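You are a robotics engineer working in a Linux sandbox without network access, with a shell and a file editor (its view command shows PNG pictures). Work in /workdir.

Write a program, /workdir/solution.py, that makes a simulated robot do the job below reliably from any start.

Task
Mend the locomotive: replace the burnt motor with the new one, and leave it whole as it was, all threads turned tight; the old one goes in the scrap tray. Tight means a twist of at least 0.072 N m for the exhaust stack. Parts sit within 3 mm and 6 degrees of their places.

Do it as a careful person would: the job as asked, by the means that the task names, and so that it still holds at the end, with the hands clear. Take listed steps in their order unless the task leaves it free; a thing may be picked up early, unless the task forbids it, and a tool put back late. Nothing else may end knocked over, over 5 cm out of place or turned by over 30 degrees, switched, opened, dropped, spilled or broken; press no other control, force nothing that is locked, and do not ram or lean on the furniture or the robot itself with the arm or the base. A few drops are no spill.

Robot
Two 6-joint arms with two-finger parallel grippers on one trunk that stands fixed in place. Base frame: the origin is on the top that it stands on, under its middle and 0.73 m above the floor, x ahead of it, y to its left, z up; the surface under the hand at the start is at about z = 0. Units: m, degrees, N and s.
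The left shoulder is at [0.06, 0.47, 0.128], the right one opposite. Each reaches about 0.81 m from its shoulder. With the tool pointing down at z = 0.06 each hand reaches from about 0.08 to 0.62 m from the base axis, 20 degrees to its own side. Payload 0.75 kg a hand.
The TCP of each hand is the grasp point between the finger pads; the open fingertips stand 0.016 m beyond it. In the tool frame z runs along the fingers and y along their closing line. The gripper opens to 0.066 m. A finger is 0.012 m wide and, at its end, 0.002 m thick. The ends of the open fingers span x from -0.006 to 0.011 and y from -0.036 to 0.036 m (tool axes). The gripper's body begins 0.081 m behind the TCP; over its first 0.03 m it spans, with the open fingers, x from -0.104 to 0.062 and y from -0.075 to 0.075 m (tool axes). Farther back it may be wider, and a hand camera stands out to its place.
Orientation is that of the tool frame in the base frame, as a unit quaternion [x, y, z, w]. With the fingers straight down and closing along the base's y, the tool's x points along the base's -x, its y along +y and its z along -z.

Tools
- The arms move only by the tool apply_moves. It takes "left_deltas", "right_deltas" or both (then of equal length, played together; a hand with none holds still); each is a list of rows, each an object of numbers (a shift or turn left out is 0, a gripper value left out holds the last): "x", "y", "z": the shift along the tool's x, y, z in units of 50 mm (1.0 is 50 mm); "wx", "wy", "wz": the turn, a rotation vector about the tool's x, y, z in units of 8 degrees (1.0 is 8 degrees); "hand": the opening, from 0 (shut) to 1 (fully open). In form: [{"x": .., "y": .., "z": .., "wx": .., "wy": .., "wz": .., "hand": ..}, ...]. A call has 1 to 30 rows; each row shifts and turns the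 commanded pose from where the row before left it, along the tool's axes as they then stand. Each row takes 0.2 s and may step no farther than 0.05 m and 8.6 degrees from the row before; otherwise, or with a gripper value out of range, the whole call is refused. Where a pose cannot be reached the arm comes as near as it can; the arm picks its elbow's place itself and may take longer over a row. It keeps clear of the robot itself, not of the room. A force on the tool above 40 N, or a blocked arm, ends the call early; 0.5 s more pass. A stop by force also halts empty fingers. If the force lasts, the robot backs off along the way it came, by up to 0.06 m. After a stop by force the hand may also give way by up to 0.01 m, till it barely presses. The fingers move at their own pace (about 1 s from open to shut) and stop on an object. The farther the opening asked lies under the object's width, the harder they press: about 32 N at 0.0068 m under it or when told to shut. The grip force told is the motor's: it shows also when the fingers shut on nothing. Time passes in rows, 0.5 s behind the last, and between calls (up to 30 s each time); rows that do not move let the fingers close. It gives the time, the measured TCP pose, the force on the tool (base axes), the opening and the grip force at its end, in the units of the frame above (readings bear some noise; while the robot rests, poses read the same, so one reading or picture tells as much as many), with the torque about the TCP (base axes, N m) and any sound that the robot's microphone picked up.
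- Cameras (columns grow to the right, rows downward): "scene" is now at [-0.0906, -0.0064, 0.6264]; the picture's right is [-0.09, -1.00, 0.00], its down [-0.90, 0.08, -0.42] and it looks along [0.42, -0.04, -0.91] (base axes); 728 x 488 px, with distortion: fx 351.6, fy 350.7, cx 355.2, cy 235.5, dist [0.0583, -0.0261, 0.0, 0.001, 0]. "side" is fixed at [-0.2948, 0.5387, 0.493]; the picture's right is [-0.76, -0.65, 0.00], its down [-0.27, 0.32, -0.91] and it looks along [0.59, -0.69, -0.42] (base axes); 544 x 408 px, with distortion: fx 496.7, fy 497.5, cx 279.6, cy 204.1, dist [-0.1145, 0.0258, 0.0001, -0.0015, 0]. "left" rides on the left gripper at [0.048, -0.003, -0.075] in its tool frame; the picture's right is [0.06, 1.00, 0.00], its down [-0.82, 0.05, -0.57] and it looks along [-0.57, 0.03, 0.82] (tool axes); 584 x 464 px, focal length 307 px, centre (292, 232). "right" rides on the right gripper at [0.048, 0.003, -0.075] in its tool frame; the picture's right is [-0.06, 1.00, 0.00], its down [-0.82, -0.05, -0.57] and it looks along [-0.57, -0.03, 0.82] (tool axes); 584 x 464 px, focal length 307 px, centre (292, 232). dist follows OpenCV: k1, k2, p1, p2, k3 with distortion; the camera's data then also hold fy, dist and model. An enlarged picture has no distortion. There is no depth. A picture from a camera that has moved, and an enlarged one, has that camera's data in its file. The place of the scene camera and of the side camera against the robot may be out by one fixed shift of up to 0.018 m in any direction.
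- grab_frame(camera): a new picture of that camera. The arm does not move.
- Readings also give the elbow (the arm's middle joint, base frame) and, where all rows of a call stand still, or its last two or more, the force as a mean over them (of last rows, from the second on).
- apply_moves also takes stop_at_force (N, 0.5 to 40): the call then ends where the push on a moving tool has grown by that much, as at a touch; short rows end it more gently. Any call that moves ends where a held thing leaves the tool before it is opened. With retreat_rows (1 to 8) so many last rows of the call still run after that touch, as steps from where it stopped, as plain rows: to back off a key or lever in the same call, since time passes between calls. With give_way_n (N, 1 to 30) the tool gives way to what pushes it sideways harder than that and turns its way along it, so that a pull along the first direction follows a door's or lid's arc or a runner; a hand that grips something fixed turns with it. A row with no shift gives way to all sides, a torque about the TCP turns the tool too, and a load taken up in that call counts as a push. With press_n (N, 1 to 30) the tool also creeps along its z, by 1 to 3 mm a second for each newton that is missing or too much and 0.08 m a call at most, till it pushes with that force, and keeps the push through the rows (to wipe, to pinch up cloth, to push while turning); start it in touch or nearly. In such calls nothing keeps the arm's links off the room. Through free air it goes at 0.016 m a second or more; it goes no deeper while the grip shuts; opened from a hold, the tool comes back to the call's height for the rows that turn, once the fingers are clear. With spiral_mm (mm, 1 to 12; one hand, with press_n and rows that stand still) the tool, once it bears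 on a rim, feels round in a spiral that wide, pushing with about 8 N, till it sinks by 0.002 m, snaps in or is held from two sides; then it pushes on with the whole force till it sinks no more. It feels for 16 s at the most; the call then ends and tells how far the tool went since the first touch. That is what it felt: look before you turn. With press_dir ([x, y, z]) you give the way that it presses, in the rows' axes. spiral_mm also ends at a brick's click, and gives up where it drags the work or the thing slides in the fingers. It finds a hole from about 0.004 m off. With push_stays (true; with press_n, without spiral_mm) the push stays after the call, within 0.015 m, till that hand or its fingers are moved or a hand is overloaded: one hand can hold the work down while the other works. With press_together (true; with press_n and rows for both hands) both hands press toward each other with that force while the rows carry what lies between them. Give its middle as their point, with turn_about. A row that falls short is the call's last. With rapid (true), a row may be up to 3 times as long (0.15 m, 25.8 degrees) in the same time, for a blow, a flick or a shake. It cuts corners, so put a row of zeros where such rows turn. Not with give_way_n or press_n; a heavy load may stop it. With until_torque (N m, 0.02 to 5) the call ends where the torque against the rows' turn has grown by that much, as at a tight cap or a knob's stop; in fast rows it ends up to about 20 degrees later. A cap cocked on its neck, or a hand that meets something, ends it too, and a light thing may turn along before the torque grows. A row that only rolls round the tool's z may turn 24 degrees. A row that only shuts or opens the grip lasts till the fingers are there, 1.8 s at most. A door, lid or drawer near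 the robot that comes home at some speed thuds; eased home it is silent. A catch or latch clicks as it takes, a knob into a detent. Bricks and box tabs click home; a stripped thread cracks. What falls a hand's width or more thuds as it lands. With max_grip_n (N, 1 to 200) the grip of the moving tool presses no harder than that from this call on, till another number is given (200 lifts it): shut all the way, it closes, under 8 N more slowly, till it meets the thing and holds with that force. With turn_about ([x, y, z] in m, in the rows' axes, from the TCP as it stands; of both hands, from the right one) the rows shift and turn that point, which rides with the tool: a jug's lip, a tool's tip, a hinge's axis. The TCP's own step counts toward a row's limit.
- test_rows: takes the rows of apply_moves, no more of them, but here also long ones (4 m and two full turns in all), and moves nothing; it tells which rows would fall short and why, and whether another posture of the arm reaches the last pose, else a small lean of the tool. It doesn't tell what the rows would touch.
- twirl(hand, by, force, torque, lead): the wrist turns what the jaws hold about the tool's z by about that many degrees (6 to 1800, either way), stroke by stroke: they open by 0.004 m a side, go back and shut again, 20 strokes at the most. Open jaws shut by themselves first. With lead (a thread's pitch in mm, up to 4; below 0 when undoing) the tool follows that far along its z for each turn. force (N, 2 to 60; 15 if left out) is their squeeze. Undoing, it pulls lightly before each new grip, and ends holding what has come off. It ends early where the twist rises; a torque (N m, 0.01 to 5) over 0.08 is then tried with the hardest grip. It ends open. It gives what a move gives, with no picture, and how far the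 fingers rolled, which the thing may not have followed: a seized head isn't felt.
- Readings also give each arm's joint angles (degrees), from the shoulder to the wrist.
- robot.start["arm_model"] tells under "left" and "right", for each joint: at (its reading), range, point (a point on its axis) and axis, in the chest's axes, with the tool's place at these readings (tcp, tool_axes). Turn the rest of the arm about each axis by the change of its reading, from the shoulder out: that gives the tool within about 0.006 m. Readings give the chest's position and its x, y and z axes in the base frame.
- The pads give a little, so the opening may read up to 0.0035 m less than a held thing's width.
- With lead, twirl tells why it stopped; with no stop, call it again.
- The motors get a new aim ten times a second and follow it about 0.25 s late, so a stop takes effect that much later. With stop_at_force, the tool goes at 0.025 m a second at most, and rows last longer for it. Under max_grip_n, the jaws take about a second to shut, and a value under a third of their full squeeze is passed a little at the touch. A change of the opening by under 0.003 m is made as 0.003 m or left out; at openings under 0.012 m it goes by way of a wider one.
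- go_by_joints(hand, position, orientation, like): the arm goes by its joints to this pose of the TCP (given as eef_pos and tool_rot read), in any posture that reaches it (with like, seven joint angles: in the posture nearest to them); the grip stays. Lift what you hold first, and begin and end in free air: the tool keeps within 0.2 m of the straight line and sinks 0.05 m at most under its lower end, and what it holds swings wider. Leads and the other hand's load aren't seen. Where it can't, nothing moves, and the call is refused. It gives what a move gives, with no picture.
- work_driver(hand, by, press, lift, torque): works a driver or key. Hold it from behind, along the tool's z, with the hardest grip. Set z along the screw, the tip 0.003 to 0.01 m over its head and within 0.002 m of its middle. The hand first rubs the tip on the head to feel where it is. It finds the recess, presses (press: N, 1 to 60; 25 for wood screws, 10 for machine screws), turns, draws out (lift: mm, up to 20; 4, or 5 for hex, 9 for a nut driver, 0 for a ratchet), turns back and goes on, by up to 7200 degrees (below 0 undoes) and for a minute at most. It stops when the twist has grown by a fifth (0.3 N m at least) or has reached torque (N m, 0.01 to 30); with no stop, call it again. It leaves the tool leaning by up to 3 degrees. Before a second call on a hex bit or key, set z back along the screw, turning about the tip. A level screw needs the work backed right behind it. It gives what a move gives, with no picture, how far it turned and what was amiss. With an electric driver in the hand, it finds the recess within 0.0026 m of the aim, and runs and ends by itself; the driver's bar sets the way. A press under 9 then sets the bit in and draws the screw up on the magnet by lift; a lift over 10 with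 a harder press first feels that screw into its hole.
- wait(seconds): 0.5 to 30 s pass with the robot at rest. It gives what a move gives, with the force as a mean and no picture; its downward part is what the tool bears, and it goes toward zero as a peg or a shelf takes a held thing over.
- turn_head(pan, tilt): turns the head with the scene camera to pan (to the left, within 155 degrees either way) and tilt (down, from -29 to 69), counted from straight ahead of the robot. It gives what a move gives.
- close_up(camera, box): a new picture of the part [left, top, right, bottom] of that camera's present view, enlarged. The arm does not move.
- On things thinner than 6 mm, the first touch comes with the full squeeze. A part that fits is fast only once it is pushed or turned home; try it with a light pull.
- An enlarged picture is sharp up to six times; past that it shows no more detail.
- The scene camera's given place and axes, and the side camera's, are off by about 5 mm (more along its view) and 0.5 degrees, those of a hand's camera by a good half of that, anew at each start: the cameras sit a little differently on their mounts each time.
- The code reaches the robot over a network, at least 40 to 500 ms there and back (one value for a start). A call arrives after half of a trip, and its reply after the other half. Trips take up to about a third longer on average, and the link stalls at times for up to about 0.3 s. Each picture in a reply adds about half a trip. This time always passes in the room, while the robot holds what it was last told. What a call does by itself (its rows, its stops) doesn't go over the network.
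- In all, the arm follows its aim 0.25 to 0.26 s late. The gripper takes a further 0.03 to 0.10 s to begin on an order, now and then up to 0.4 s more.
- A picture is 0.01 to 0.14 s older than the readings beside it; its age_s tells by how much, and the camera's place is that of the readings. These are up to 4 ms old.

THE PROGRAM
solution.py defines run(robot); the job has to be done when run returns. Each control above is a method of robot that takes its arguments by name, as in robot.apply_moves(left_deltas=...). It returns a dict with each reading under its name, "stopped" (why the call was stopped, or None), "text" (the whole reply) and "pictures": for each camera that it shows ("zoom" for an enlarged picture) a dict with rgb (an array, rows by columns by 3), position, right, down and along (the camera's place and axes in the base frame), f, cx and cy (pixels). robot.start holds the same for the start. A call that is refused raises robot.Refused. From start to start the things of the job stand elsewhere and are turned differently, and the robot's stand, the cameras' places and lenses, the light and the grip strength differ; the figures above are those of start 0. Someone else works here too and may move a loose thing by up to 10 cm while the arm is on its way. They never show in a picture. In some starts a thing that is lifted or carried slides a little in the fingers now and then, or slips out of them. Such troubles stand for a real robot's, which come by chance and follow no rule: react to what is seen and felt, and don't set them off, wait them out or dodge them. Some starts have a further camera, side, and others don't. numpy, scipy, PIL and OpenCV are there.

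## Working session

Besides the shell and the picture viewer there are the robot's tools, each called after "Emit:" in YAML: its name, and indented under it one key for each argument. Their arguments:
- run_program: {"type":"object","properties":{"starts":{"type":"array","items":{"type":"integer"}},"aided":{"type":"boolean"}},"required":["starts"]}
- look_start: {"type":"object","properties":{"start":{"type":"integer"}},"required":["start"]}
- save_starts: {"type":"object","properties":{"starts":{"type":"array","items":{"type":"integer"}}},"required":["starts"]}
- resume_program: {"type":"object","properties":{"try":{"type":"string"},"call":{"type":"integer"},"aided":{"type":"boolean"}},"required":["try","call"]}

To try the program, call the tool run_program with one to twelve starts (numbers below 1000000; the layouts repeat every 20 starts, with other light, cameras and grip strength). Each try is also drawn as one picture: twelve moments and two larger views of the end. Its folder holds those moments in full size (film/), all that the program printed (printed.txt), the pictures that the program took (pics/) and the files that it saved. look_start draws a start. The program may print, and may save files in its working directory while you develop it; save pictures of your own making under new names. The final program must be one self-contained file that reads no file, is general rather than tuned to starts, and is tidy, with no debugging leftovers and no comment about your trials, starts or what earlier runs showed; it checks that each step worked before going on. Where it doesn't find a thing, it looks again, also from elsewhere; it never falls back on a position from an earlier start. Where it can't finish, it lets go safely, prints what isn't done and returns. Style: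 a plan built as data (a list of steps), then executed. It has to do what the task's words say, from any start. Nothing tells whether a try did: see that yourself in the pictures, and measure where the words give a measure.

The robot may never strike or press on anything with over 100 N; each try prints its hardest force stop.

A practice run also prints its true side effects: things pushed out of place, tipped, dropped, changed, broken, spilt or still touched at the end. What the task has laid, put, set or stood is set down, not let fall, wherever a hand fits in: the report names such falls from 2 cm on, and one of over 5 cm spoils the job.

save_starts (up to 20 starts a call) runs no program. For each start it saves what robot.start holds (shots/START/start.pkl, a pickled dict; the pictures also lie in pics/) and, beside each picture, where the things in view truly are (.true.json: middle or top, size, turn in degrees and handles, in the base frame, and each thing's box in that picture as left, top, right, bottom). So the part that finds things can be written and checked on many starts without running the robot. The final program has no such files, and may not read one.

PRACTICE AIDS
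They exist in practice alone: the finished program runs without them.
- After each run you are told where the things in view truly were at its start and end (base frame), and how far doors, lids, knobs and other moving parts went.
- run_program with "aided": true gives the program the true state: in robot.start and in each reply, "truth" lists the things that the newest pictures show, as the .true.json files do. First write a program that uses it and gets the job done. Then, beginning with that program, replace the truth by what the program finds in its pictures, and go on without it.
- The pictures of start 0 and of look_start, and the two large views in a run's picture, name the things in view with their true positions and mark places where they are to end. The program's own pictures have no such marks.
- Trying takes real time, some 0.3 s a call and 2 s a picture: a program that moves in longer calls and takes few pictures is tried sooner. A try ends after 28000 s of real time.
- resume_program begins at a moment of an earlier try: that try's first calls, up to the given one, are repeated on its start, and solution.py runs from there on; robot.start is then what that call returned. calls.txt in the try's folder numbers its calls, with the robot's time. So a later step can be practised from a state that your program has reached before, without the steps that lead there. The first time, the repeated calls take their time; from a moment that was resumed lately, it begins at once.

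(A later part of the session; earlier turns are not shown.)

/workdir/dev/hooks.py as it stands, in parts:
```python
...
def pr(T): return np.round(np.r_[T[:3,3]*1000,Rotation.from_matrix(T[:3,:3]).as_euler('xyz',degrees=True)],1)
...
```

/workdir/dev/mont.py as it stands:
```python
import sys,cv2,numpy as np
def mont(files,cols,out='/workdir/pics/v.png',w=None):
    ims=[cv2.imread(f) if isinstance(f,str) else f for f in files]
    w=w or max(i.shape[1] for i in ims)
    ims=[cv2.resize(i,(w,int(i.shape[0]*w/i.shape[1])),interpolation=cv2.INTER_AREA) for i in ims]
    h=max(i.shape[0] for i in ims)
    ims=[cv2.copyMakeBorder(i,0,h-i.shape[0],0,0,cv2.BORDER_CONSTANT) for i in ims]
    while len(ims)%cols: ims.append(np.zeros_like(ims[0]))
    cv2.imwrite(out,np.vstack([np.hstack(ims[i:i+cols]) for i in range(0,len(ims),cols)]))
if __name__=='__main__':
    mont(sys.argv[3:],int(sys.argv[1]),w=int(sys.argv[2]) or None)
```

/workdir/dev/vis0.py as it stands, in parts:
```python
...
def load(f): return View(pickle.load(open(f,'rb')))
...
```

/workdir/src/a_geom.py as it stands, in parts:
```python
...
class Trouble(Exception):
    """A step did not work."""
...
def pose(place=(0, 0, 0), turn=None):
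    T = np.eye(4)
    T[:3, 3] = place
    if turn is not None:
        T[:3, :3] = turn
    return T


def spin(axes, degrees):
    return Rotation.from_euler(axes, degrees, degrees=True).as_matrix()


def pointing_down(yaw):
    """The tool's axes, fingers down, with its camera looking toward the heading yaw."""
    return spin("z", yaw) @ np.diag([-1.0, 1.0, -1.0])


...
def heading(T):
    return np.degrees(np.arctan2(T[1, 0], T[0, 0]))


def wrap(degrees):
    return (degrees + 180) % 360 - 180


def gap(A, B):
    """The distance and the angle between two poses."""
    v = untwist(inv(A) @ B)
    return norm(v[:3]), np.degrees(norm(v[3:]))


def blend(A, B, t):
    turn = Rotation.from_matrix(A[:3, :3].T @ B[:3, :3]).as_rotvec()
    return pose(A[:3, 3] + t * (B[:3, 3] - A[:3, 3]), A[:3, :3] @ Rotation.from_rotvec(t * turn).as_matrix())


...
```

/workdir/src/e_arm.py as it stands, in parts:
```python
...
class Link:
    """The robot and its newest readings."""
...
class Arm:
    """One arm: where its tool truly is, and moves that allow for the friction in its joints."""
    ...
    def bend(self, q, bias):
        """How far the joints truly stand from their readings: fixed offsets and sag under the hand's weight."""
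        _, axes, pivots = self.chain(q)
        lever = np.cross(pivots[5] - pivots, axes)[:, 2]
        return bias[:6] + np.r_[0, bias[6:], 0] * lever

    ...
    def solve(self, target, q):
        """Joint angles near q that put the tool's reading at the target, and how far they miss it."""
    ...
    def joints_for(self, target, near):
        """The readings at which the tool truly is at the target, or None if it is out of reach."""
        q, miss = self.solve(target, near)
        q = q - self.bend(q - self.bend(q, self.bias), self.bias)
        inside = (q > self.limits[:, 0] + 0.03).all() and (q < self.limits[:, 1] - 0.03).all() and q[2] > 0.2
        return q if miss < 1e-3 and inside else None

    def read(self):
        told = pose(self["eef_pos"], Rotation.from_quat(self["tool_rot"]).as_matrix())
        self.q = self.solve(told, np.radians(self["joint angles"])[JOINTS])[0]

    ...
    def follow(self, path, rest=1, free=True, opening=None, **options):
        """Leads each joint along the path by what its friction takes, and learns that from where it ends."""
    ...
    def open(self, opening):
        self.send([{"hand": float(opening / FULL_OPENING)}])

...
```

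```bash
cd /workdir; cat src/c_vision.py src/d_things.py
```

```text
# --------------------------------------------------------------------------------- vision

Fit = namedtuple("Fit", "pose score colour seen")
WAYS = 12


def ramp(x, low, high):
    return np.clip((x - low) / (high - low), 0, 1)


class View:
    """One picture. camera is its pose in the base frame; screens are (shape, pose, margin) in the way."""

    def __init__(self, picture, camera=None):
        rgb, self.f = picture["rgb"], picture["f"]
        self.centre = np.array([picture["cx"], picture["cy"]]) - 0.5
        if picture.get("dist") is not None:
            K = np.array([[self.f, 0, self.centre[0]], [0, self.f, self.centre[1]], [0, 0, 1]])
            lens = K.copy()
            lens[1, 1] = picture["fy"]
            rgb = cv2.undistort(rgb, lens, np.array(picture["dist"]), None, K)
        self.camera = told_camera(picture) if camera is None else camera
        self.rgb, self.size = rgb, np.array(rgb.shape[1::-1])
        self.image = cv2.GaussianBlur(rgb.astype(np.float32), (0, 0), 0.7)
        self.screens, self.maps = [], {}

    def project(self, points):
        return self.pixels(carry(inv(self.camera), points))

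    def pixels(self, local):
        return local[..., :2] / np.maximum(local[..., 2:], MM) * self.f + self.centre

    def on_level(self, pixel, z):
        """Where the ray through a pixel meets the level z."""
        ray = self.camera[:3, :3] @ np.r_[(np.asarray(pixel) - self.centre) / self.f, 1]
        return self.camera[:3, 3] + ray * (z - self.camera[2, 3]) / ray[2]

    def shows(self, shape, T, points):
        """Which points of the shape at T are in the picture and in plain sight."""
        world = carry(T, points)
        pixel = self.project(world)
        ok = ((pixel > 3) & (pixel < self.size - 4)).all(1)
        for other, at, margin in [(shape, T, -0.15 * MM)] + self.screens:
            back = inv(at)
            ok[ok] = ~other.hides(carry(back, self.camera[:3, 3]), carry(back, world[ok]), margin)
        return ok

    def outline(self, shape, T, step=4.0):
        points, ways = shape.edge_points(carry(inv(T), self.camera[:3, 3]), step / self.f)
        ok = self.shows(shape, T, points)
        return points[ok], ways[ok], len(ok)

    def colour(self, name):
        """How much each pixel looks like a named colour, 0 to 1."""
        if name not in self.maps:
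            r, g, b = cv2.split(cv2.GaussianBlur(self.image, (0, 0), 1.0) + 6)
            self.maps[name] = COLOURS[name](r, g, b).astype(np.float32)
        return self.maps[name]

    def edge_distance(self):
        """For each of a dozen directions, how far each pixel is from an edge that runs that way."""
        if "edges" not in self.maps:
            image = cv2.GaussianBlur(self.image, (0, 0), 0.7)
            level = cv2.GaussianBlur(norm(image, axis=2), (0, 0), 1.5) + 60
            dx, dy = (cv2.Sobel(image, cv2.CV_32F, *d) / 8 / level[..., None] for d in ((1, 0), (0, 1)))
            xx, yy, xy = (dx * dx).sum(2), (dy * dy).sum(2), (dx * dy).sum(2)
            angle, strength = 0.5 * np.arctan2(2 * xy, xx - yy), np.sqrt(xx + yy) * 10000
            found = cv2.Canny((strength * np.cos(angle)).astype(np.int16), (strength * np.sin(angle)).astype(np.int16),
                              200, 380, L2gradient=True) > 0
            turn = angle / np.pi * WAYS
            self.maps["edges"] = np.stack([cv2.distanceTransform(
                (~(found & (abs((turn - k + WAYS / 2) % WAYS - WAYS / 2) < 1.1))).astype(np.uint8), cv2.DIST_L2, 3)
                for k in range(WAYS)]).clip(0, 99)
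        return self.maps["edges"]

    def nearest_edges(self, pixel, normal, reach):
        """How far along each normal the likeliest edge lies, and how clear it is."""
        offset = np.arange(-reach - 1, reach + 1.01, 0.5)
        along = normal[:, ::-1] * [1, -1]
        profile = 0
        for k in range(-2, 3):
            at = ((pixel + k * along)[:, None] + offset[:, None] * normal[:, None]).astype(np.float32)
            profile = profile + cv2.remap(self.image, at, None, cv2.INTER_LINEAR, borderMode=cv2.BORDER_REPLICATE) / 5
        slope, offset = norm(profile[:, 2:] - profile[:, :-2], axis=2), offset[1:-1]
        contrast = slope / (norm(profile[:, 1:-1], axis=2) + 60)
        peak = (slope[:, 1:-1] >= slope[:, :-2]) & (slope[:, 1:-1] > slope[:, 2:])
        merit = peak * np.minimum(contrast[:, 1:-1], 0.08) * np.exp(-0.5 * (offset[1:-1] / (0.6 * reach)) ** 2)
        row, i = np.arange(len(pixel)), merit.argmax(1) + 1
        a, b, c = slope[row, i - 1], slope[row, i], slope[row, i + 1]
        fine = 0.5 * np.clip(0.5 * (a - c) / np.minimum(a - 2 * b + c, -1e-6), -1, 1)
        return offset[i] + fine, ramp(contrast[row, i], 0.015, 0.055) * peak.any(1)

    def painted(self, shape, T, count=900):
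        """Points on the faces in sight, by colour."""
        if not len(shape.paint):
            return {}
        points, paint = shape.face_points(count)
        ok = self.shows(shape, T, points)
        return {name: points[ok & (paint == name)] for name in COLOURS if (ok & (paint == name)).any()}

    def colour_match(self, painted, local):
        """The share of the painted points that show their colour, for each pose in the camera's frame."""
        total, count = np.zeros(len(local)), 0
        for name, points in painted.items():
            pixel = self.pixels(points @ local[:, :3, :3].transpose(0, 2, 1) + local[:, None, :3, 3])
            u, v = np.clip(pixel.round().astype(int), 0, self.size - 1).transpose(2, 0, 1)
            total += self.colour(name)[v, u].sum(1)
            count += len(points)
        return total / count if count else total + 1

    def refine(self, shape, T, guess, unsure, reaches=(6, 4, 3, 2, 2)):
        """Pulls the shape's edges onto those of the picture, from T on and not far from the guess."""
        pivot = pose(carry(guess, shape.middle))
        to_camera, firm = inv(self.camera), 1 / unsure ** 2
        for reach in reaches:
            points, ways, wanted = self.outline(shape, T)
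            if len(points) < 12:
                return Fit(T, 0.0, 0.0, 0.0)
            pixel = self.project(carry(T, points))
            normal = unit(self.project(carry(T, points + 0.1 * MM * ways)) - pixel)[:, ::-1] * [-1, 1]
            offset, clear = self.nearest_edges(pixel, normal, reach)
            target = pixel + offset[:, None] * normal
            for k in range(5):
                world = carry(T, points)
                local = carry(to_camera, world)
                miss = ((self.pixels(local) - target) * normal).sum(1)
                pull = np.c_[normal, -(normal * local[:, :2]).sum(1) / local[:, 2]] * self.f / local[:, 2:]
                pull = pull @ to_camera[:3, :3]
                J = np.c_[pull, np.cross(world - pivot[:3, 3], pull)]
                scale = max(0.6, 0.35 * reach * 0.8 ** k)
                weight = clear / (1 + (miss / scale) ** 2) ** 2 / (8 * scale ** 2)
                strayed = untwist(inv(pivot) @ T @ inv(guess) @ pivot)
                step = np.linalg.solve(J.T @ (J * weight[:, None]) + np.diag(firm), J.T @ (weight * miss) + firm * strayed)
                T = pivot @ twist(-step) @ inv(pivot) @ T
        colour = self.colour_match(self.painted(shape, T), (to_camera @ T)[None])[0]
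        return Fit(T, np.mean((clear > 0.3) & (abs(miss) < 1)), colour, len(points) / wanted)

    def rough_places(self, shape, guess, unsure, keep):
        """A few likely poses round the guess, by a search that narrows from coarse to fine."""
        points, ways, _ = self.outline(shape, guess, 3.0)
        if len(points) < 12:
            return []
        thin = np.linspace(0, len(points) - 1, min(len(points), 180)).astype(int)
        points, ways = points[thin], ways[thin]
        painted = self.painted(shape, guess, 250)
        pivot = pose(carry(guess, shape.middle))
        before, after = inv(self.camera) @ pivot, inv(pivot) @ guess
        distance, rng = self.edge_distance(), np.random.default_rng(0)
        depth, radius = norm(before[:3, 3]), norm(points - shape.middle, axis=1).mean()
        per_pixel = depth / self.f * np.r_[1, 1, 1, np.full(3, 1 / radius)]
        per_pixel[2] *= min(3, depth / radius)
        trials = np.vstack([np.zeros(6), rng.normal(size=(3000, 6)) * unsure])
        blur = np.clip(np.sort(unsure / per_pixel)[-2] * 0.4, 3, 16)
        while True:
            moves = np.tile(np.eye(4), (len(trials), 1, 1))
            moves[:, :3, :3], moves[:, :3, 3] = Rotation.from_rotvec(trials[:, 3:]).as_matrix(), trials[:, :3]
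            local = before @ moves @ after
            turn = local[:, :3, :3].transpose(0, 2, 1).astype(np.float32)
            at = points.astype(np.float32) @ turn + local[:, None, :3, 3].astype(np.float32)
            along = ways.astype(np.float32) @ turn
            run = along[..., :2] * at[..., 2:] - at[..., :2] * along[..., 2:]
            way = np.round(np.arctan2(run[..., 0], -run[..., 1]) / np.pi * WAYS).astype(int) % WAYS
            u, v = np.clip(self.pixels(at).round().astype(int), 0, self.size - 1).transpose(2, 0, 1)
            merit = (1 / (1 + (distance[way, v, u] / blur) ** 2)).mean(1) + 0.6 * self.colour_match(painted, local)
            merit -= 0.002 * ((trials / unsure) ** 2).sum(1)
            order, best = np.argsort(-merit), []
            while len(order) and len(best) < (keep if blur <= 2 else 20):
                best.append(trials[order[0]])
                order = order[norm((trials[order] - best[-1]) / per_pixel, axis=1) > 1.5 * blur]
            if blur <= 2:
                return [pivot @ twist(v) @ after for v in best]
            jitter = np.minimum(per_pixel * blur * 0.6, unsure * 0.5)
            trials = np.vstack([best, np.repeat(best, 60, 0) + rng.normal(size=(60 * len(best), 6)) * jitter])
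            blur = max(2, blur * 0.7)

    def locate(self, shape, guess, unsure, keep=4):
        """The best fit of the shape near the guess; unsure is along and about the base's axes."""
        fits = [self.refine(shape, T, guess, unsure) for T in [guess] + self.rough_places(shape, guess, unsure, keep)]
        return max(fits, key=merit_of)


def merit_of(fit):
    return fit.score + 0.5 * fit.colour


def told_camera(picture):
    axes = np.c_[picture["right"], picture["down"], picture["along"]]
    return pose(picture["position"], Rotation.from_matrix(axes).as_matrix())


COLOURS = {
    "yellow": lambda r, g, b: ramp(b / r, 0.42, 0.27) * ramp(g / r, 0.35, 0.48) * ramp(r, 40, 70),
    "red": lambda r, g, b: ramp(g / r, 0.55, 0.38) * ramp(b / g, 0.5, 0.7) * ramp(r, 30, 50),
    "green": lambda r, g, b: ramp(g / r, 1.05, 1.3) * ramp(g / b, 1.0, 1.2),
    "blue": lambda r, g, b: ramp(b / r, 1.1, 1.4) * ramp(b / g, 1.0, 1.2),
    "pale": lambda r, g, b: ramp(b / r, 0.55, 0.7) * ramp(r, 70, 110) * ramp(b / r, 1.4, 1.2),
    "black": lambda r, g, b: ramp(r + g + b, 260, 160),
}


def fingers(width):
    """What the fingers hide from the hand's camera, in the tool's frame."""
    blade = np.array([[10.3, 0, 16.2], [0, 0, 16.2], [10.3, 2, 16.2], [0, 2, 16.2], [16.2, 16, -15], [-12, 16, -15],
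                      [-23.5, 6, -48], [-23.5, 30, -48], [16, 6, -20]])
    carriage = np.array([[16.2, 8, -15], [16.2, 17, -15], [27, 4, -50], [27, 45, -50], [0, 4, -70], [0, 45, -70],
                         [-20, 6, -45], [29, 4, -62], [29, 45, -62]])
    return Shape([(None, side) for part in (blade, carriage) for side in both_sides(part + [0, width / 2 / MM, 0])])


def finger_edges(width):
    line = np.array([[15.75, 15.95, -15], [10.05, 1.72, 16], [10.05, -0.13, 16], [0.05, -0.13, 16], [-20.55, 5.6, -40]])
    return Shape([], both_sides(line + [0, width / 2 / MM, 0]))


ROOF = [(40 * u, 111 - 7 * u * u) for u in np.linspace(-1, 1, 9)] + [(40, 102), (-40, 102)]
CHASSIS = ([("grey", box(-95, 95, -38, 38, 33.5, 38)), ("yellow", box(-92, -40, -37, 37, 38, 76.5)),
            ("pale", prism(-95, -39, ROOF))]
           + [("red", box(95 * s, 99 * s, -38, 38, 12, 38)) for s in (1, -1)]
           + [("black", box(99 * s, 108 * s, -9, 9, 20, 31)) for s in (1, -1)]
           + [("yellow", post) for x in (-92, -45) for post in both_sides(box(x, x + 5, 32, 37, 76.5, 102))])
BONNET = [("yellow", box(-62, 62, -28, 28, 0, 54))]
STACK = [("black", lathe(0, (9.7, 0), (9.7, 19), (5, 22.3))), ("black", lathe(0, (5, 22.3), (5, 36)))]


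def moved(solids, x, z):
    return [(colour, points + [x, 0, z]) for colour, points in solids]
```

```bash
cd /workdir; cat src/e_arm.py; cat dev/hooks.py dev/mk.sh dev/lib.py; cat dev/x1.py
```

```text
# ----------------------------------------------------------------------------------- arms

JOINTS = [0, 1, 3, 4, 5, 6]
FULL_OPENING = 0.066
FRICTION_PLAY = np.radians([0.40, 2.0, 0.9, 0.38, 0.70, 0.40])
BIAS_SPREAD = np.r_[np.radians([1.0, 1.0, 1.2, 2.0, 2.0, 3.0]), np.radians([1.5, 2.0, 4.0, 4.0])]


class Link:
    """The robot and its newest readings."""

    def __init__(self, robot):
        self.robot, self.reading = robot, robot.start

    def call(self, name, **arguments):
        try:
            reply = getattr(self.robot, name)(**arguments)
        except self.robot.Refused as refusal:
            raise Trouble(f"{name} was refused: {refusal}") from refusal
        if "left_eef_pos" in reply:
            self.reading = reply
        return reply

    def picture(self, camera, window=None):
        if window is None:
            return self.call("grab_frame", camera=camera)["pictures"][camera]
        return self.call("close_up", camera=camera, box=[float(side) for side in window])["pictures"]["zoom"]

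    def framed(self, camera, points, margin):
        """A picture of just the part of the view that holds these points, given in the camera's frame."""
        whole = self.robot.start["pictures"][camera]
        size = np.array(whole["rgb"].shape[1::-1])
        depth = np.maximum(points[:, 2:], 0.02)
        pixel = points[:, :2] / depth * whole["f"] + [whole["cx"], whole["cy"]]
        pad = margin / depth * whole["f"]
        low, high = np.clip((pixel - pad).min(0), 0, size), np.clip((pixel + pad).max(0), 0, size)
        half = size / 2 * max(((high - low) / size).max(), 0.25)
        if half[0] > 0.45 * size[0]:
            return self.picture(camera)
        middle = np.clip((low + high) / 2, half, size - half)
        return self.picture(camera, np.r_[middle - half, middle + half])


class Arm:
    """One arm: where its tool truly is, and moves that allow for the friction in its joints."""

    def __init__(self, link, side):
        self.link, self.side = link, side
        start = link.robot.start
        model, chest = start["arm_model"][side], np.array(start["chest position"]).round(3)
        self.home = np.radians(model["at"])[JOINTS]
        self.limits = np.radians(model["range"])[JOINTS]
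        self.pivots, self.axes = np.array(model["point"])[JOINTS] + chest, unit(np.array(model["axis"])[JOINTS])
        self.home_tool = pose(model["tcp"] + chest, Rotation.from_matrix(np.transpose(model["tool_axes"])).as_matrix())
        self.mount = inv(self.home_tool) @ told_camera(start["pictures"][side])
        self.sightings = []
        self.bias = np.zeros(len(BIAS_SPREAD))
        self.play = FRICTION_PLAY.copy()
        self.q = self.home
        self.read()
        self.aim, self.lead = self.q.copy(), self.play / 2

    def __getitem__(self, name):
        return self.link.reading[f"{self.side}_{name}"]

    @property
    def width(self):
        return self["gripper_width"]

    @property
    def tool(self):
        return self.true_tool(self.q)

    def chain(self, q):
        """The tool's pose at these joint angles, with each joint's axis and pivot."""
        T, axes, pivots = np.eye(4), [], []
        turns = Rotation.from_rotvec(self.axes * (q - self.home)[:, None]).as_matrix()
        for turn, axis, pivot in zip(turns, self.axes, self.pivots):
            axes.append(T[:3, :3] @ axis)
            pivots.append(T[:3, :3] @ pivot + T[:3, 3])
            T = T @ pose(pivot - turn @ pivot, turn)
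        return T @ self.home_tool, np.array(axes), np.array(pivots)

    def bend(self, q, bias):
        """How far the joints truly stand from their readings: fixed offsets and sag under the hand's weight."""
        _, axes, pivots = self.chain(q)
        lever = np.cross(pivots[5] - pivots, axes)[:, 2]
        return bias[:6] + np.r_[0, bias[6:], 0] * lever

    def true_tool(self, q, bias=None):
        return self.chain(q + self.bend(q, self.bias if bias is None else bias))[0]

    def solve(self, target, q):
        """Joint angles near q that put the tool's reading at the target, and how far they miss it."""
        for _ in range(40):
            T, axes, pivots = self.chain(q)
            miss = np.r_[target[:3, 3] - T[:3, 3], Rotation.from_matrix(target[:3, :3] @ T[:3, :3].T).as_rotvec()]
            if abs(miss).max() < 1e-5:
                break
            J = np.c_[np.cross(axes, T[:3, 3] - pivots), axes].T
            step = np.linalg.solve(J.T @ J + 1e-5 * np.eye(6), J.T @ miss)
            q = q + step * min(1, 0.4 / abs(step).max())
        return q, abs(miss).max()

    def joints_for(self, target, near):
        """The readings at which the tool truly is at the target, or None if it is out of reach."""
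        q, miss = self.solve(target, near)
        q = q - self.bend(q - self.bend(q, self.bias), self.bias)
        inside = (q > self.limits[:, 0] + 0.03).all() and (q < self.limits[:, 1] - 0.03).all() and q[2] > 0.2
        return q if miss < 1e-3 and inside else None

    def read(self):
        told = pose(self["eef_pos"], Rotation.from_quat(self["tool_rot"]).as_matrix())
        self.q = self.solve(told, np.radians(self["joint angles"])[JOINTS])[0]

    def call(self, name, **arguments):
        reply = self.link.call(name, **arguments)
        self.read()
        return reply

    def send(self, rows, **options):
        return self.call("apply_moves", **{f"{self.side}_deltas": rows}, **options)

    def path(self, targets, pace):
        """Joint angles along straight lines through the targets, a row apart."""
        here, path = self.tool, [self.q]
        for target in targets:
            distance, angle = gap(here, target)
            count = int(np.ceil(max(distance / pace, angle / min(7.0, 600 * pace), 1e-3)))
            for k in range(1, count + 1):
                path.append(self.joints_for(blend(here, target, k / count), path[-1]))
                if path[-1] is None:
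                    raise Trouble(f"the {self.side} hand cannot reach that far")
            here = target
        return path

    def follow(self, path, rest=1, free=True, opening=None, **options):
        """Leads each joint along the path by what its friction takes, and learns that from where it ends."""
        mark, way, aims = path[0].copy(), np.zeros(6), [self.aim]
        for q, ahead in zip(path, path[1:] + path[-1:]):
            moving = abs(ahead - mark) > np.radians(0.03)
            turned = moving & (np.sign(ahead - mark) != way)
            way[moving], mark[moving] = np.sign(ahead - mark)[moving], ahead[moving]
            lag = np.where(way > 0, self.lead, np.where(way < 0, self.lead - self.play, self.aim - path[0]))
            if q is not path[0] or turned.any():
                aims.append(q + lag)
        poses = [self.chain(q)[0] for q in aims]
        rows = [row for A, B in zip(poses, poses[1:]) for row in rows_between(A, B)] + [{"x": 0.0}] * rest
        if opening is not None:
            rows[0] = dict(rows[0], hand=float(opening / FULL_OPENING))
        for k in range(0, len(rows), 30):
            reply = self.send(rows[k:k + 30], **options)
            if reply["stopped"]:
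                self.forget_aim()
                return reply["stopped"]
        before, self.aim = self.aim - path[0], aims[-1]
        if free:
            self.learn(path[0], before, way)
        return None

    def learn(self, start, lag_before, way):
        lag = self.aim - self.q
        slid = (self.q - start) * way > np.radians(0.04)
        turned_back = slid & (abs(self.q - start).max() < 0.06) & (abs(lag - lag_before) > 0.7 * self.play)
        stuck = (way != 0) & ~slid & (abs(self.q - start).max() < 0.06)
        self.play = np.where(turned_back, 0.7 * self.play + 0.3 * abs(lag - lag_before), self.play)
        self.play = np.clip(self.play, 0.5 * FRICTION_PLAY, 1.8 * FRICTION_PLAY)
        edge = np.where(way > 0, lag, lag + self.play)
        self.lead = np.where(stuck, edge + way * 0.06 * self.play, np.where(way != 0, edge, self.lead))

    def forget_aim(self):
        """After a call that moved the arm by itself, takes the aim to be midway in the play."""
        self.aim = self.q + self.lead - self.play / 2

    def go(self, *targets, pace=0.03, within=None, tries=6, opening=None):
        """Moves through free air along straight lines, then creeps till it is within that distance."""
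        stopped = self.follow(self.path(targets, pace), opening=opening)
        for _ in range(tries if within else 0):
            distance, angle = gap(self.tool, targets[-1])
            if stopped or (distance < within and angle < 600 * within):
                break
            stopped = self.follow(self.path(targets[-1:], 0.003), rest=2)
        if stopped:
            raise Trouble(f"the {self.side} hand was stopped: {stopped}")

    def open(self, opening):
        self.send([{"hand": float(opening / FULL_OPENING)}])

    def shut(self, force):
        self.send([{"hand": 0.0}, {"x": 0.0}], max_grip_n=force)

    def view(self, points=None, margin=0.012):
        """A picture from the hand's camera, enlarged round these points of the base frame."""
        if points is None:
            picture = self.link.picture(self.side)
        else:
            picture = self.link.framed(self.side, carry(inv(self.tool @ self.mount), points), margin)
        view = View(picture, self.tool @ self.mount)
        view.screens = [(fingers(self.width), self.tool, 0.7 * MM)]
        return view

    def find_camera(self):
        """Finds how the camera sits on its mount from where the open fingers show."""
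        view = View(self.link.picture(self.side), self.mount)
        fit = view.locate(finger_edges(self.width), np.eye(4), spread(3, 3, 0.3, 0.3))
        if fit.score > 0.85:
            self.mount = inv(fit.pose) @ self.mount
        return fit.score > 0.85

    def calibrate(self, seen):
        """Learns the joints' offsets from one more sight of the same thing standing on the table."""
        self.sightings.append((self.q, inv(self.tool) @ seen))

        def misfit(x):
            stand = pose([x[-3], x[-2], 0], spin("z", heading(seen) + np.degrees(x[-1])))
            stand[:2, 3] += seen[:2, 3]
            misses = [untwist(inv(stand) @ self.true_tool(q, x[:-3]) @ T) / spread(0.5, 0.5, 0.2, 0.2)
                      for q, T in self.sightings]
            return np.concatenate(misses + [x[:-3] / BIAS_SPREAD])

        self.bias = least_squares(misfit, np.r_[self.bias, 0, 0, 0]).x[:-3]
        return self.tool @ self.sightings[-1][1]


def rows_between(A, B):
    distance, angle = gap(A, B)
    count = int(np.ceil(max(distance / 0.048, angle / 8.3, 1e-3)))
    steps = [untwist(inv(blend(A, B, k / count)) @ blend(A, B, (k + 1) / count)) for k in range(count)]
    return [dict(zip(("x", "y", "z", "wx", "wy", "wz"), np.r_[v[:3] / 0.05, np.degrees(v[3:]) / 8].tolist()))
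            for v in steps]


# ---- development hooks
import pickle, os, time, traceback
np.set_printoptions(precision=2, suppress=True, linewidth=170)
DEV = dict(calls=0, n=0)
def pr(T): return np.round(np.r_[T[:3,3]*1000,Rotation.from_matrix(T[:3,:3]).as_euler('xyz',degrees=True)],1)
def log(*a):
    print(f"[{DEV['calls']}]",*a)
_call=Link.call
def _call2(self,name,**k):
    DEV['calls']+=1
    r=_call(self,name,**k)
    if r.get('truth'): DEV['truth']=r['truth']
    if r.get('stopped'): log('STOPPED',name,r['stopped'])
    extra=[l for l in r['text'].split('\n') if not l.startswith(('left_','right_','time_s','chest','head pan','left joints','right joints','taken')) and 'times; it has' not in l and l.strip()]
    if extra: log('TEXT',name,extra)
    return r
Link.call=_call2
def truth(name):
    for t in DEV.get('truth',[]):
        if t['name']==name and 'centre' in t: return t
def overlay(v,items,z=1.5):
    im=cv2.resize(v.rgb[:,:,::-1],None,fx=z,fy=z,interpolation=cv2.INTER_CUBIC)
    for k,(m,T) in enumerate(items):
        P,_,_=v.outline(m,T,2.0); uv=(v.project(carry(T,P))+0.5)*z-0.5
        col=[(255,0,255),(255,255,0),(0,255,0),(0,0,255)][k%4]
        for a in np.round(uv).astype(int): im[a[1],a[0]]=col
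    return im
def dump(v,name,**k):
    pickle.dump(dict(rgb=v.rgb,f=v.f,centre=v.centre,camera=v.camera,screens=[(vars(s),T,m) for s,T,m in v.screens],**k),open(name+'.pkl','wb'))
    cv2.imwrite(name+'.png',v.rgb[:,:,::-1])
def mkshape(d):
    s=Shape.__new__(Shape); s.__dict__.update(d); return s
def undump(f):
    d=pickle.load(open(f,'rb')); v=View(dict(rgb=d['rgb'],f=d['f'],cx=d['centre'][0]+0.5,cy=d['centre'][1]+0.5),d['camera'])
    v.screens=[(mkshape(s),T,m) for s,T,m in d['screens']]; v.d=d
    return v
_locate=View.locate
def _locate2(self,shape,guess,unsure,**k):
    t=time.process_time(); r=_locate(self,shape,guess,unsure,**k); DEV['n']+=1
    if not DEV.get('quiet'):
        name=f"L{DEV['n']:03d}"; d=pr(inv(guess)@r.pose)
        log(f"  {name} {getattr(shape,'name','')} s={r.score:.2f} c={r.colour:.2f} v={r.seen:.2f} d={d} {time.process_time()-t:.1f}s")
        pickle.dump(dict(rgb=self.rgb,f=self.f,centre=self.centre,camera=self.camera,screens=[(vars(s),T,m) for s,T,m in self.screens],shape=vars(shape),guess=guess,unsure=unsure,fit=tuple(r)),open(name+'.pkl','wb'))
    return r
View.locate=_locate2
def show(a,tag=''):
    log(tag,'t',a.link.reading['time_s'],pr(a.tool@pose(turn=np.diag([-1.,1,-1]))),'F',a['ft_force'],'Tq',a['torque'],'w',a.width,a['grip_force'],'q6',a['joint angles'][6])
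_go=Arm.go
def _go2(self,*targets,**k):
    n=DEV['calls']; _go(self,*targets,**k); d=pr(inv(targets[-1])@self.tool)
    if k.get('within'): log('   go',self.side,'calls',DEV['calls']-n,'err',d)
Arm.go=_go2
#!/bin/bash
cd /workdir; cat src/*.py dev/hooks.py "$@" > solution.py; python3 -m py_compile solution.py
import os,glob
os.environ['OMP_NUM_THREADS']='1'; os.environ['OPENBLAS_NUM_THREADS']='1'
for f in sorted(glob.glob('/workdir/src/*.py'))+['/workdir/dev/hooks.py']: exec(compile(open(f).read(),f,'exec'))
DEV['quiet']=True
from mont import mont
def run(robot):
    link=Link(robot); a=Arm(link,'right'); DEV['truth']=robot.start['truth']
    log(os.getcwd(),os.path.exists('/workdir/dev'))
    L=truth('diesel locomotive'); TL=pose(L['centre'][:2]+[0],spin('z',L['yaw']))
    LOCO=Shape(CHASSIS+moved(BONNET,26,38)+moved(STACK,68,92))
    log(a.find_camera(),pr(a.mount))
    un=spread(15,10,2.5,4)
    for yaw in (180,130,230,90,270,180):
        B=TL@pose([0.03,0,0.21],pointing_down(yaw))@pose([0.01,0,0])
        a.go(B,within=0.001)
        v=a.view(); f=v.locate(LOCO,TL,un); un=spread(5,4,1,2)
        TL=a.calibrate(f.pose); log(pr(f.pose),pr(TL),np.degrees(a.bias))
    pickle.dump((a.sightings,a.mount),open('sight.pkl','wb'))
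    G=pose([0.068,0,0.111],pointing_down(180))
    a.go(shifted(TL@G,z=0.04),within=0.0005,opening=0.04)
    v=a.view(); f=v.locate(LOCO,TL,spread(2,2,0.5,0.5)); TL=f.pose; log(pr(TL))
    a.go(TL@G,pace=0.006,within=0.0004); show(a)
    v=a.view(); dump(v,'pre'); f=v.locate(LOCO,TL,spread(2,2,0.5,0.5))
    log(np.degrees(a.play))
    a.shut(30); show(a); dump(a.view(),'shut')
    dump(View(link.framed('scene',carry(inv(told_camera(robot.start['pictures']['scene']))@TL,LOCO.corners),0.03)),'s0')
    for k in range(4):
        r=a.call('twirl',hand='right',by=-360,force=30,lead=-1.0); show(a); dump(a.view(),f'tw{k}')
        dump(View(link.framed('scene',carry(inv(told_camera(robot.start['pictures']['scene']))@TL,LOCO.corners),0.03)),f's{k+1}')
        log(truth('exhaust stack'),truth('diesel locomotive'))
        if a.width<0.021: break
```

```bash
cd /workdir; python3 - <<'E'
import re
s=open('src/e_arm.py').read()
old=s[s.index('    def path(self'):s.index('    def follow(self')]
new='''    def path(self, targets, pace):
        """Joint angles along straight lines through the targets, a row apart."""
        here, path = self.tool, [self.q]
        for target in targets:
            end = self.joints_for(target)
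            if end is None:
                raise Trouble(f"the {self.side} hand cannot reach that far")
            roll = np.degrees(end[5] - path[-1][5]) * np.sign(self.axes[5] @ self.home_tool[:3, 2])
            unrolled = target @ pose(turn=spin("z", -roll))
            distance, angle = gap(here, unrolled)
            count = int(np.ceil(max(distance / pace, (angle + abs(roll)) / min(7.0, 600 * pace), 1e-3)))
            for t in np.arange(1, count + 1) / count:
                path.append(self.joints_for(blend(here, unrolled, t) @ pose(turn=spin("z", roll * t)), path[-1]))
                if path[-1] is None:
                    raise Trouble(f"the {self.side} hand cannot get there in a straight line")
            here = target
        return path

'''
s=s.replace(old,new)
old=s[s.index('    def joints_for(self'):s.index('    def read(self')]
new='''    def joints_for(self, target, near=None):
        """The readings at which the tool truly is at the target, or None if it is out of reach."""
        if near is None:
            away = target[:2, 3] - self.pivots[0, :2]
            near = np.r_[np.arctan2(away[1], away[0]), 0.2, 1.0, 0, 1.9, 0]
            near[5] = np.radians(wrap(np.degrees(near[0]) - heading(target) - 180))
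        q, miss = self.solve(target, near)
        q = q - self.bend(q - self.bend(q, self.bias), self.bias)
        inside = (q > self.limits[:, 0] + 0.03).all() and (q < self.limits[:, 1] - 0.03).all() and q[2] > 0.2
        return q if miss < 1e-3 and inside else None

'''
s=s.replace(old,new)
open('src/e_arm.py','w').write(s)
E
cd dev; cat > t13.py <<'E'
from lib import *
class R: 
    start=pickle.load(open('/workdir/shots/12/start.pkl','rb')); Refused=Exception
link=Link(R)
for side in ('left','right'):
    a=Arm(link,side)
    print(np.degrees(a.q),np.degrees(a.limits).T, a.axes, a.pivots, pr(a.tool))
    for p in ([0.3,0,0.1],[0.2,0.2,0.02],[0.25,-0.3,0.1]):
      for yaw in (0,90,180,270):
        q=a.joints_for(pose(p,pointing_down(yaw)))
        print(side,p,yaw,None if q is None else np.degrees(q))
E
python3 t13.py
```

```text
[  0.13  -3.22  83.5   -0.12 100.21   0.18] [[-175. -104.    2. -175. -105. -175.]
 [ 175.   70.  178.  175.  126.  175.]] [[ 0.    0.   -1.  ]
 [ 0.    1.    0.  ]
 [ 0.    1.    0.  ]
 [-0.99  0.   -0.17]
 [ 0.    1.    0.  ]
 [ 0.01 -0.    1.  ]] [[0.06 0.47 0.08]
 [0.06 0.47 0.13]
 [0.1  0.47 0.43]
 [0.3  0.47 0.46]
 [0.4  0.47 0.48]
 [0.4  0.47 0.38]] [ 396.6  469.6  281.8  179.9   -0.5 -179.9]
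left [0.3, 0, 0.1] 0 [62.93 37.33 58.53  0.04 84.15 62.89]
left [0.3, 0, 0.1] 90 [ 62.94  37.28  58.62   0.02  84.05 152.9 ]
left [0.3, 0, 0.1] 180 None
left [0.3, 0, 0.1] 270 None
left [0.2, 0.2, 0.02] 0 [ 62.56   4.52 127.97   0.05  47.52  62.49]
left [0.2, 0.2, 0.02] 90 [ 62.58   4.49 128.01   0.03  47.45 152.52]
left [0.2, 0.2, 0.02] 180 None
left [0.2, 0.2, 0.02] 270 None
left [0.25, -0.3, 0.1] 0 None
left [0.25, -0.3, 0.1] 90 None
left [0.25, -0.3, 0.1] 180 None
left [0.25, -0.3, 0.1] 270 None
[ 36.46 -11.32  91.18  -0.02 100.5   36.3 ] [[-175. -104.    2. -175. -105. -175.]
 [ 175.   70.  178.  175.  126.  175.]] [[ 0.    0.    1.  ]
 [-0.59  0.8   0.  ]
 [-0.59  0.8   0.  ]
 [ 0.79  0.58  0.18]
 [-0.59  0.8   0.  ]
 [-0.01 -0.   -1.  ]] [[ 0.06 -0.47  0.08]
 [ 0.06 -0.47  0.13]
 [ 0.06 -0.47  0.43]
 [ 0.22 -0.35  0.47]
 [ 0.3  -0.29  0.49]
 [ 0.3  -0.3   0.38]] [ 296.3 -295.6  286.9 -179.8   -0.2 -179.9]
right [0.3, 0, 0.1] 0 [62.95 37.33 58.53  0.04 84.16 62.9 ]
right [0.3, 0, 0.1] 90 [ 62.96  37.35  58.5   -0.02  84.19 -27.08]
right [0.3, 0, 0.1] 180 [  62.96   37.32   58.54   -0.04   84.11 -117.07]
right [0.3, 0, 0.1] 270 [ 62.95  37.31  58.57   0.02  84.08 152.91]
right [0.2, 0.2, 0.02] 0 None
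right [0.2, 0.2, 0.02] 90 None
right [0.2, 0.2, 0.02] 180 None
right [0.2, 0.2, 0.02] 270 None
right [0.25, -0.3, 0.1] 0 [ 41.82 -13.76 130.25   0.03  63.54  41.76]
right [0.25, -0.3, 0.1] 90 [ 41.84 -13.76 130.25  -0.04  63.54 -48.18]
right [0.25, -0.3, 0.1] 180 [  41.85  -13.78  130.27   -0.03   63.48 -138.18]
right [0.25, -0.3, 0.1] 270 [ 41.82 -13.78 130.27   0.04  63.48 131.76]
```

```bash
cd /workdir; python3 - <<'E'
s=open('src/e_arm.py').read()
s=s.replace('''            near = np.r_[np.arctan2(away[1], away[0]), 0.2, 1.0, 0, 1.9, 0]
            near[5] = np.radians(wrap(np.degrees(near[0]) - heading(target) - 180))
''','''            bearing = np.degrees(np.arctan2(away[1], away[0]))
            near = np.radians([self.sense * bearing, 10, 70, 0, 100, self.sense * wrap(bearing - heading(target) - 180)])
''')
s=s.replace('''np.degrees(end[5] - path[-1][5]) * np.sign(self.axes[5] @ self.home_tool[:3, 2])''','''np.degrees(end[5] - path[-1][5]) * self.sense''')
s=s.replace('''        self.home_tool = pose(''','''        self.sense = np.sign(self.axes[0, 2])
        self.home_tool = pose(''')
open('src/e_arm.py','w').write(s)
E
cd dev; cat >> t13.py <<'E'
for side in ('left','right'):
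    a=Arm(link,side)
    P=a.path([pose([0.3,0,0.2],pointing_down(90)),pose([0.3,0,0.2],pointing_down(180)),pose([0.3,0,0.2],pointing_down(270))],0.03)
    print(len(P),np.degrees(np.abs(np.diff(P,axis=0)).max(0)),np.degrees(P[-1]))
E
python3 t13.py | tail -22; cd ..; dev/mk.sh dev/x1.py
```

```text
 [ 0.79  0.58  0.18]
 [-0.59  0.8   0.  ]
 [-0.01 -0.   -1.  ]] [[ 0.06 -0.47  0.08]
 [ 0.06 -0.47  0.13]
 [ 0.06 -0.47  0.43]
 [ 0.22 -0.35  0.47]
 [ 0.3  -0.29  0.49]
 [ 0.3  -0.3   0.38]] [ 296.3 -295.6  286.9 -179.8   -0.2 -179.9]
right [0.3, 0, 0.1] 0 [62.95 37.33 58.53  0.04 84.16 62.9 ]
right [0.3, 0, 0.1] 90 [ 62.96  37.35  58.5   -0.02  84.19 -27.08]
right [0.3, 0, 0.1] 180 [  62.96   37.32   58.54   -0.04   84.11 -117.07]
right [0.3, 0, 0.1] 270 [ 62.95  37.31  58.57   0.02  84.08 152.91]
right [0.2, 0.2, 0.02] 0 None
right [0.2, 0.2, 0.02] 90 None
right [0.2, 0.2, 0.02] 180 None
right [0.2, 0.2, 0.02] 270 None
right [0.25, -0.3, 0.1] 0 [ 41.82 -13.76 130.25   0.03  63.54  41.76]
right [0.25, -0.3, 0.1] 90 [ 41.84 -13.76 130.25  -0.04  63.54 -48.18]
right [0.25, -0.3, 0.1] 180 [  41.85  -13.78  130.27   -0.03   63.48 -138.18]
right [0.25, -0.3, 0.1] 270 [ 41.82 -13.78 130.27   0.04  63.48 131.76]
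84 [2.68 4.5  7.55 0.02 3.03 6.92] [ 62.95  40.1   34.31  -0.03 105.62 -27.09]
66 [ 3.36  7.06 11.24  0.01  4.15  6.92] [ 62.95  40.04  34.4    0.03 105.52 152.92]
```

Emit:
run_program:
  starts: [12]
  aided: true

```text
start 12: the program ran to its end; ended at 272 s after 62 calls; force stops 0; side effects: none; picture: runs/009_start12/film.png
truly, at the start (base frame, m): diesel locomotive middle [0.234, -0.039, 0.056], turned -114.0 degrees; new motor middle [0.306, 0.227, 0.017], turned -90.0 degrees; engine bonnet middle [0.223, -0.063, 0.065], turned -114.0 degrees; exhaust stack middle [0.206, -0.101, 0.11], turned -114.0 degrees; scrap tray top [0.294, -0.304, 0.004], turned -112.0 degrees; scrap tray middle [0.294, -0.304, 0.013], turned -112.0 degrees; motor rest middle [0.306, 0.22, 0.005], turned -90.0 degrees; locomotive leaflet middle [0.624, -0.107, 0.133], turned -88.0 degrees
truly, at the end (base frame, m): diesel locomotive middle [0.231, -0.043, 0.056], turned -114.0 degrees; new motor middle [0.306, 0.227, 0.017], turned -90.0 degrees; engine bonnet middle [0.22, -0.067, 0.065], turned -114.0 degrees; exhaust stack middle [0.203, -0.105, 0.113], turned 28.0 degrees; scrap tray top [0.294, -0.304, 0.004], turned -112.0 degrees; scrap tray middle [0.294, -0.304, 0.013], turned -112.0 degrees; motor rest middle [0.306, 0.22, 0.005], turned -90.0 degrees; locomotive leaflet middle [0.624, -0.107, 0.133], turned -88.0 degrees
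rr [0.7 0.  0.4 0.1 0.2 0.1]
[46]  t 79.6 [ 196.6 -112.5  110.2   -0.1    0.5   63.4] F [1.2, 5.7, -2.3] Tq [0.26, -0.08, -0.04] w 0.0399 0.1 q6 6.6
[47]   L009  s=0.91 c=0.73 v=0.58 d=[0.1 0.4 0.3 0.1 0.  0. ] 0.4s
[47] [0.27 2.06 0.64 0.29 0.55 0.44]
[48]  t 81.7 [ 196.7 -112.9  110.4   -0.     0.3   64. ] F [3.9, 11.6, 0.6] Tq [-0.15, 0.07, 0.07] w 0.0187 32.9 q6 5.9
[51] STOPPED twirl the force on the tool changed by as much as was asked; the commanded pose is now the measured one
[51] TEXT twirl ['stopped: the force on the tool changed by as much as was asked; the commanded pose is now the measured one', 'fingers rolled: -160.0', 'strokes: 2']
[51]  t 124.8 [ 199.1 -111.6  108.7   -0.     0.9  160. ] F [-0.7, -3.1, 0.5] Tq [0.3, -0.17, -0.02] w 0.066 0.1 q6 -89.6
[53] {'name': 'exhaust stack', 'centre': [0.205, -0.107, 0.11], 'size': [0.02, 0.02, 0.036], 'yaw': 40.0, 'tilt': 0, 'foot_top_z': [0.092, 0.128]} {'name': 'diesel locomotive', 'centre': [0.232, -0.044, 0.056], 'size': [0.216, 0.08, 0.111], 'yaw': -113.0, 'tilt': 0, 'foot_top_z': [0.0, 0.111]}
[54] TEXT twirl ['fingers rolled: -360.0', 'strokes: 3']
[54]  t 176.3 [ 194.2 -113.3  112.     1.     0.4  162.9] F [-1.5, -2.9, -1.8] Tq [0.15, -0.11, -0.01] w 0.066 0.0 q6 -92.2
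[56] {'name': 'exhaust stack', 'centre': [0.205, -0.105, 0.111], 'size': [0.02, 0.02, 0.036], 'yaw': 32.0, 'tilt': 0, 'foot_top_z': [0.093, 0.129]} {'name': 'diesel locomotive', 'centre': [0.232, -0.042, 0.056], 'size': [0.216, 0.08, 0.111], 'yaw': -114.0, 'tilt': 0, 'foot_top_z': [0.0, 0.111]}
[57] TEXT twirl ['fingers rolled: -360.0', 'strokes: 3']
[57]  t 220.3 [ 195.2 -113.8  113.     1.2    0.2  161.5] F [-0.2, 0.0, 0.6] Tq [-0.02, 0.06, 0.01] w 0.0658 0.0 q6 -91.1
[59] {'name': 'exhaust stack', 'centre': [0.204, -0.105, 0.112], 'size': [0.02, 0.02, 0.036], 'yaw': 29.0, 'tilt': 0, 'foot_top_z': [0.094, 0.13]} {'name': 'diesel locomotive', 'centre': [0.232, -0.043, 0.056], 'size': [0.216, 0.08, 0.111], 'yaw': -114.0, 'tilt': 0, 'foot_top_z': [0.0, 0.111]}
[60] TEXT twirl ['fingers rolled: -360.0', 'strokes: 3']
[60]  t 271.9 [ 191.1 -113.3  117.6    1.6    0.1  160.5] F [-0.4, -1.6, -0.5] Tq [0.14, -0.12, 0.0] w 0.066 0.1 q6 -89.8
[62] {'name': 'exhaust stack', 'centre': [0.203, -0.105, 0.113], 'size': [0.02, 0.02, 0.036], 'yaw': 28.0, 'tilt': 0, 'foot_top_z': [0.095, 0.131]} {'name': 'diesel locomotive', 'centre': [0.231, -0.043, 0.056], 'size': [0.216, 0.08, 0.111], 'yaw': -114.0, 'tilt': 0, 'foot_top_z': [0.0, 0.111]}
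```

```bash
cd /workdir; cat runs/009_start12/printed.txt | cut -c1-250 | head -30; cd dev; R=../runs/009_start12; python3 mont.py 4 480 $R/pre.png $R/shut.png $R/tw0.png $R/tw3.png $R/s0.png $R/s1.png $R/s2.png $R/s4.png
```

```text
[0] /workdir/runs/009_start12 True
[1]   L001  s=0.99 c=1.00 v=1.00 d=[ 1.1  0.7 -0.4 -0.1 -0.1 -0. ] 0.3s
[1] True [ 46.7   2.8 -75.  -35.   -0.1  93.4]
[7]    go right calls 6 err [-0.4  0.1  0.1  0.2 -0.  -0.1]
[8]   L002  s=0.95 c=0.83 v=0.60 d=[-8.2 -6.4  1.4 -0.5  1.9 -3.4] 0.4s
[8] [ 231.5  -28.9    1.4   -0.5    1.9 -117.4] [ 228.4  -43.    -0.    -0.     0.  -117.4] [ 0.   -0.08  0.12 -0.33  1.88 -0.01 -0.07  0.1  -0.   -0.  ]
[14]    go right calls 6 err [ 0.2 -0.4 -0.7  0.   0.1  0.2]
[15]   L003  s=0.93 c=0.84 v=0.54 d=[ 0.4 -3.3 -0.1 -0.8  0.   0. ] 0.3s
[15] [ 225.3  -41.8   -0.1   -0.8    0.1 -117.4] [ 225.2  -43.6    0.    -0.4    0.  -112.7] [ 0.   -0.37  0.5  -0.82  1.78 -4.69 -0.32  0.67  0.72  1.01]
[16]    go right calls 1 err [-0.1  0.1 -0.6 -0.2 -0.1  0.2]
[17]   L004  s=0.90 c=0.84 v=0.53 d=[ 0.9  4.1  0.4  0.8 -0.3 -0. ] 0.3s
[17] [ 228.7  -46.     0.3    0.4   -0.3 -112.7] [ 228.1  -48.     0.2    0.3   -0.2 -115. ] [-0.   -0.75  1.16 -0.66  1.48 -2.46 -0.7   1.07 -1.13  0.28]
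[24]    go right calls 7 err [ 0.2 -2.2 -0.3  0.6  0.2  0.1]
[25]   L005  s=0.96 c=0.90 v=0.53 d=[-1.6 -4.7  0.3 -0.8  0.3 -0. ] 0.3s
[25] [ 224.5  -44.6    0.5   -0.5    0.1 -115. ] [ 225.1  -46.     0.4   -0.4    0.1 -115.4] [ 0.   -0.97  1.34 -0.77  1.46 -2.07 -0.48  1.14 -0.67  0.04]
[28]    go right calls 3 err [ 0.6 -0.1  0.2  0.2 -0.  -0.1]
[29]   L006  s=0.95 c=0.88 v=0.54 d=[-0.9  4.5 -0.3  0.8  0.2  0.1] 0.4s
[29] [ 229.6  -47.1    0.1    0.4    0.2 -115.3] [ 228.6  -49.5    0.1    0.3    0.2 -116.3] [-0.   -1.36  1.77 -0.7   1.34 -1.08 -0.63  1.82 -1.39  1.3 ]
[30]    go right calls 1 err [-0.3 -0.2  0.9  0.4  0.1 -0. ]
[31]   L007  s=0.93 c=0.86 v=0.51 d=[ 2.9 -1.2  0.1 -0.2 -0.3 -0. ] 0.3s
[31] [ 226.2  -51.6    0.2    0.1   -0.2 -116.3] [ 226.6  -50.7    0.2    0.1   -0.1 -116.5] [-0.   -1.28  1.64 -0.68  1.36 -0.85 -0.48  1.58 -1.17  0.71]
[38]    go right calls 7 err [ 0.1 -0.6 -0.9  0.2  0.5 -0.1]
[39]   L008  s=0.97 c=0.74 v=0.61 d=[ 0.5  0.7 -0.9 -0.1 -0.1  0. ] 0.3s
[39] [ 227.   -51.4   -0.7   -0.    -0.3 -116.5]
[46]    go right calls 7 err [0.7 0.  0.4 0.1 0.2 0.1]
[46]  t 79.6 [ 196.6 -112.5  110.2   -0.1    0.5   63.4] F [1.2, 5.7, -2.3] Tq [0.26, -0.08, -0.04] w 0.0399 0.1 q6 6.6
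[47]   L009  s=0.91 c=0.73 v=0.58 d=[0.1 0.4 0.3 0.1 0.  0. ] 0.4s
[47] [0.27 2.06 0.64 0.29 0.55 0.44]
[48]  t 81.7 [ 196.7 -112.9  110.4   -0.     0.3   64. ] F [3.9, 11.6, 0.6] Tq [-0.15, 0.07, 0.07] w 0.0187 32.9 q6 5.9
[51] STOPPED twirl the force on the tool changed by as much as was asked; the commanded pose is now the measured one
```

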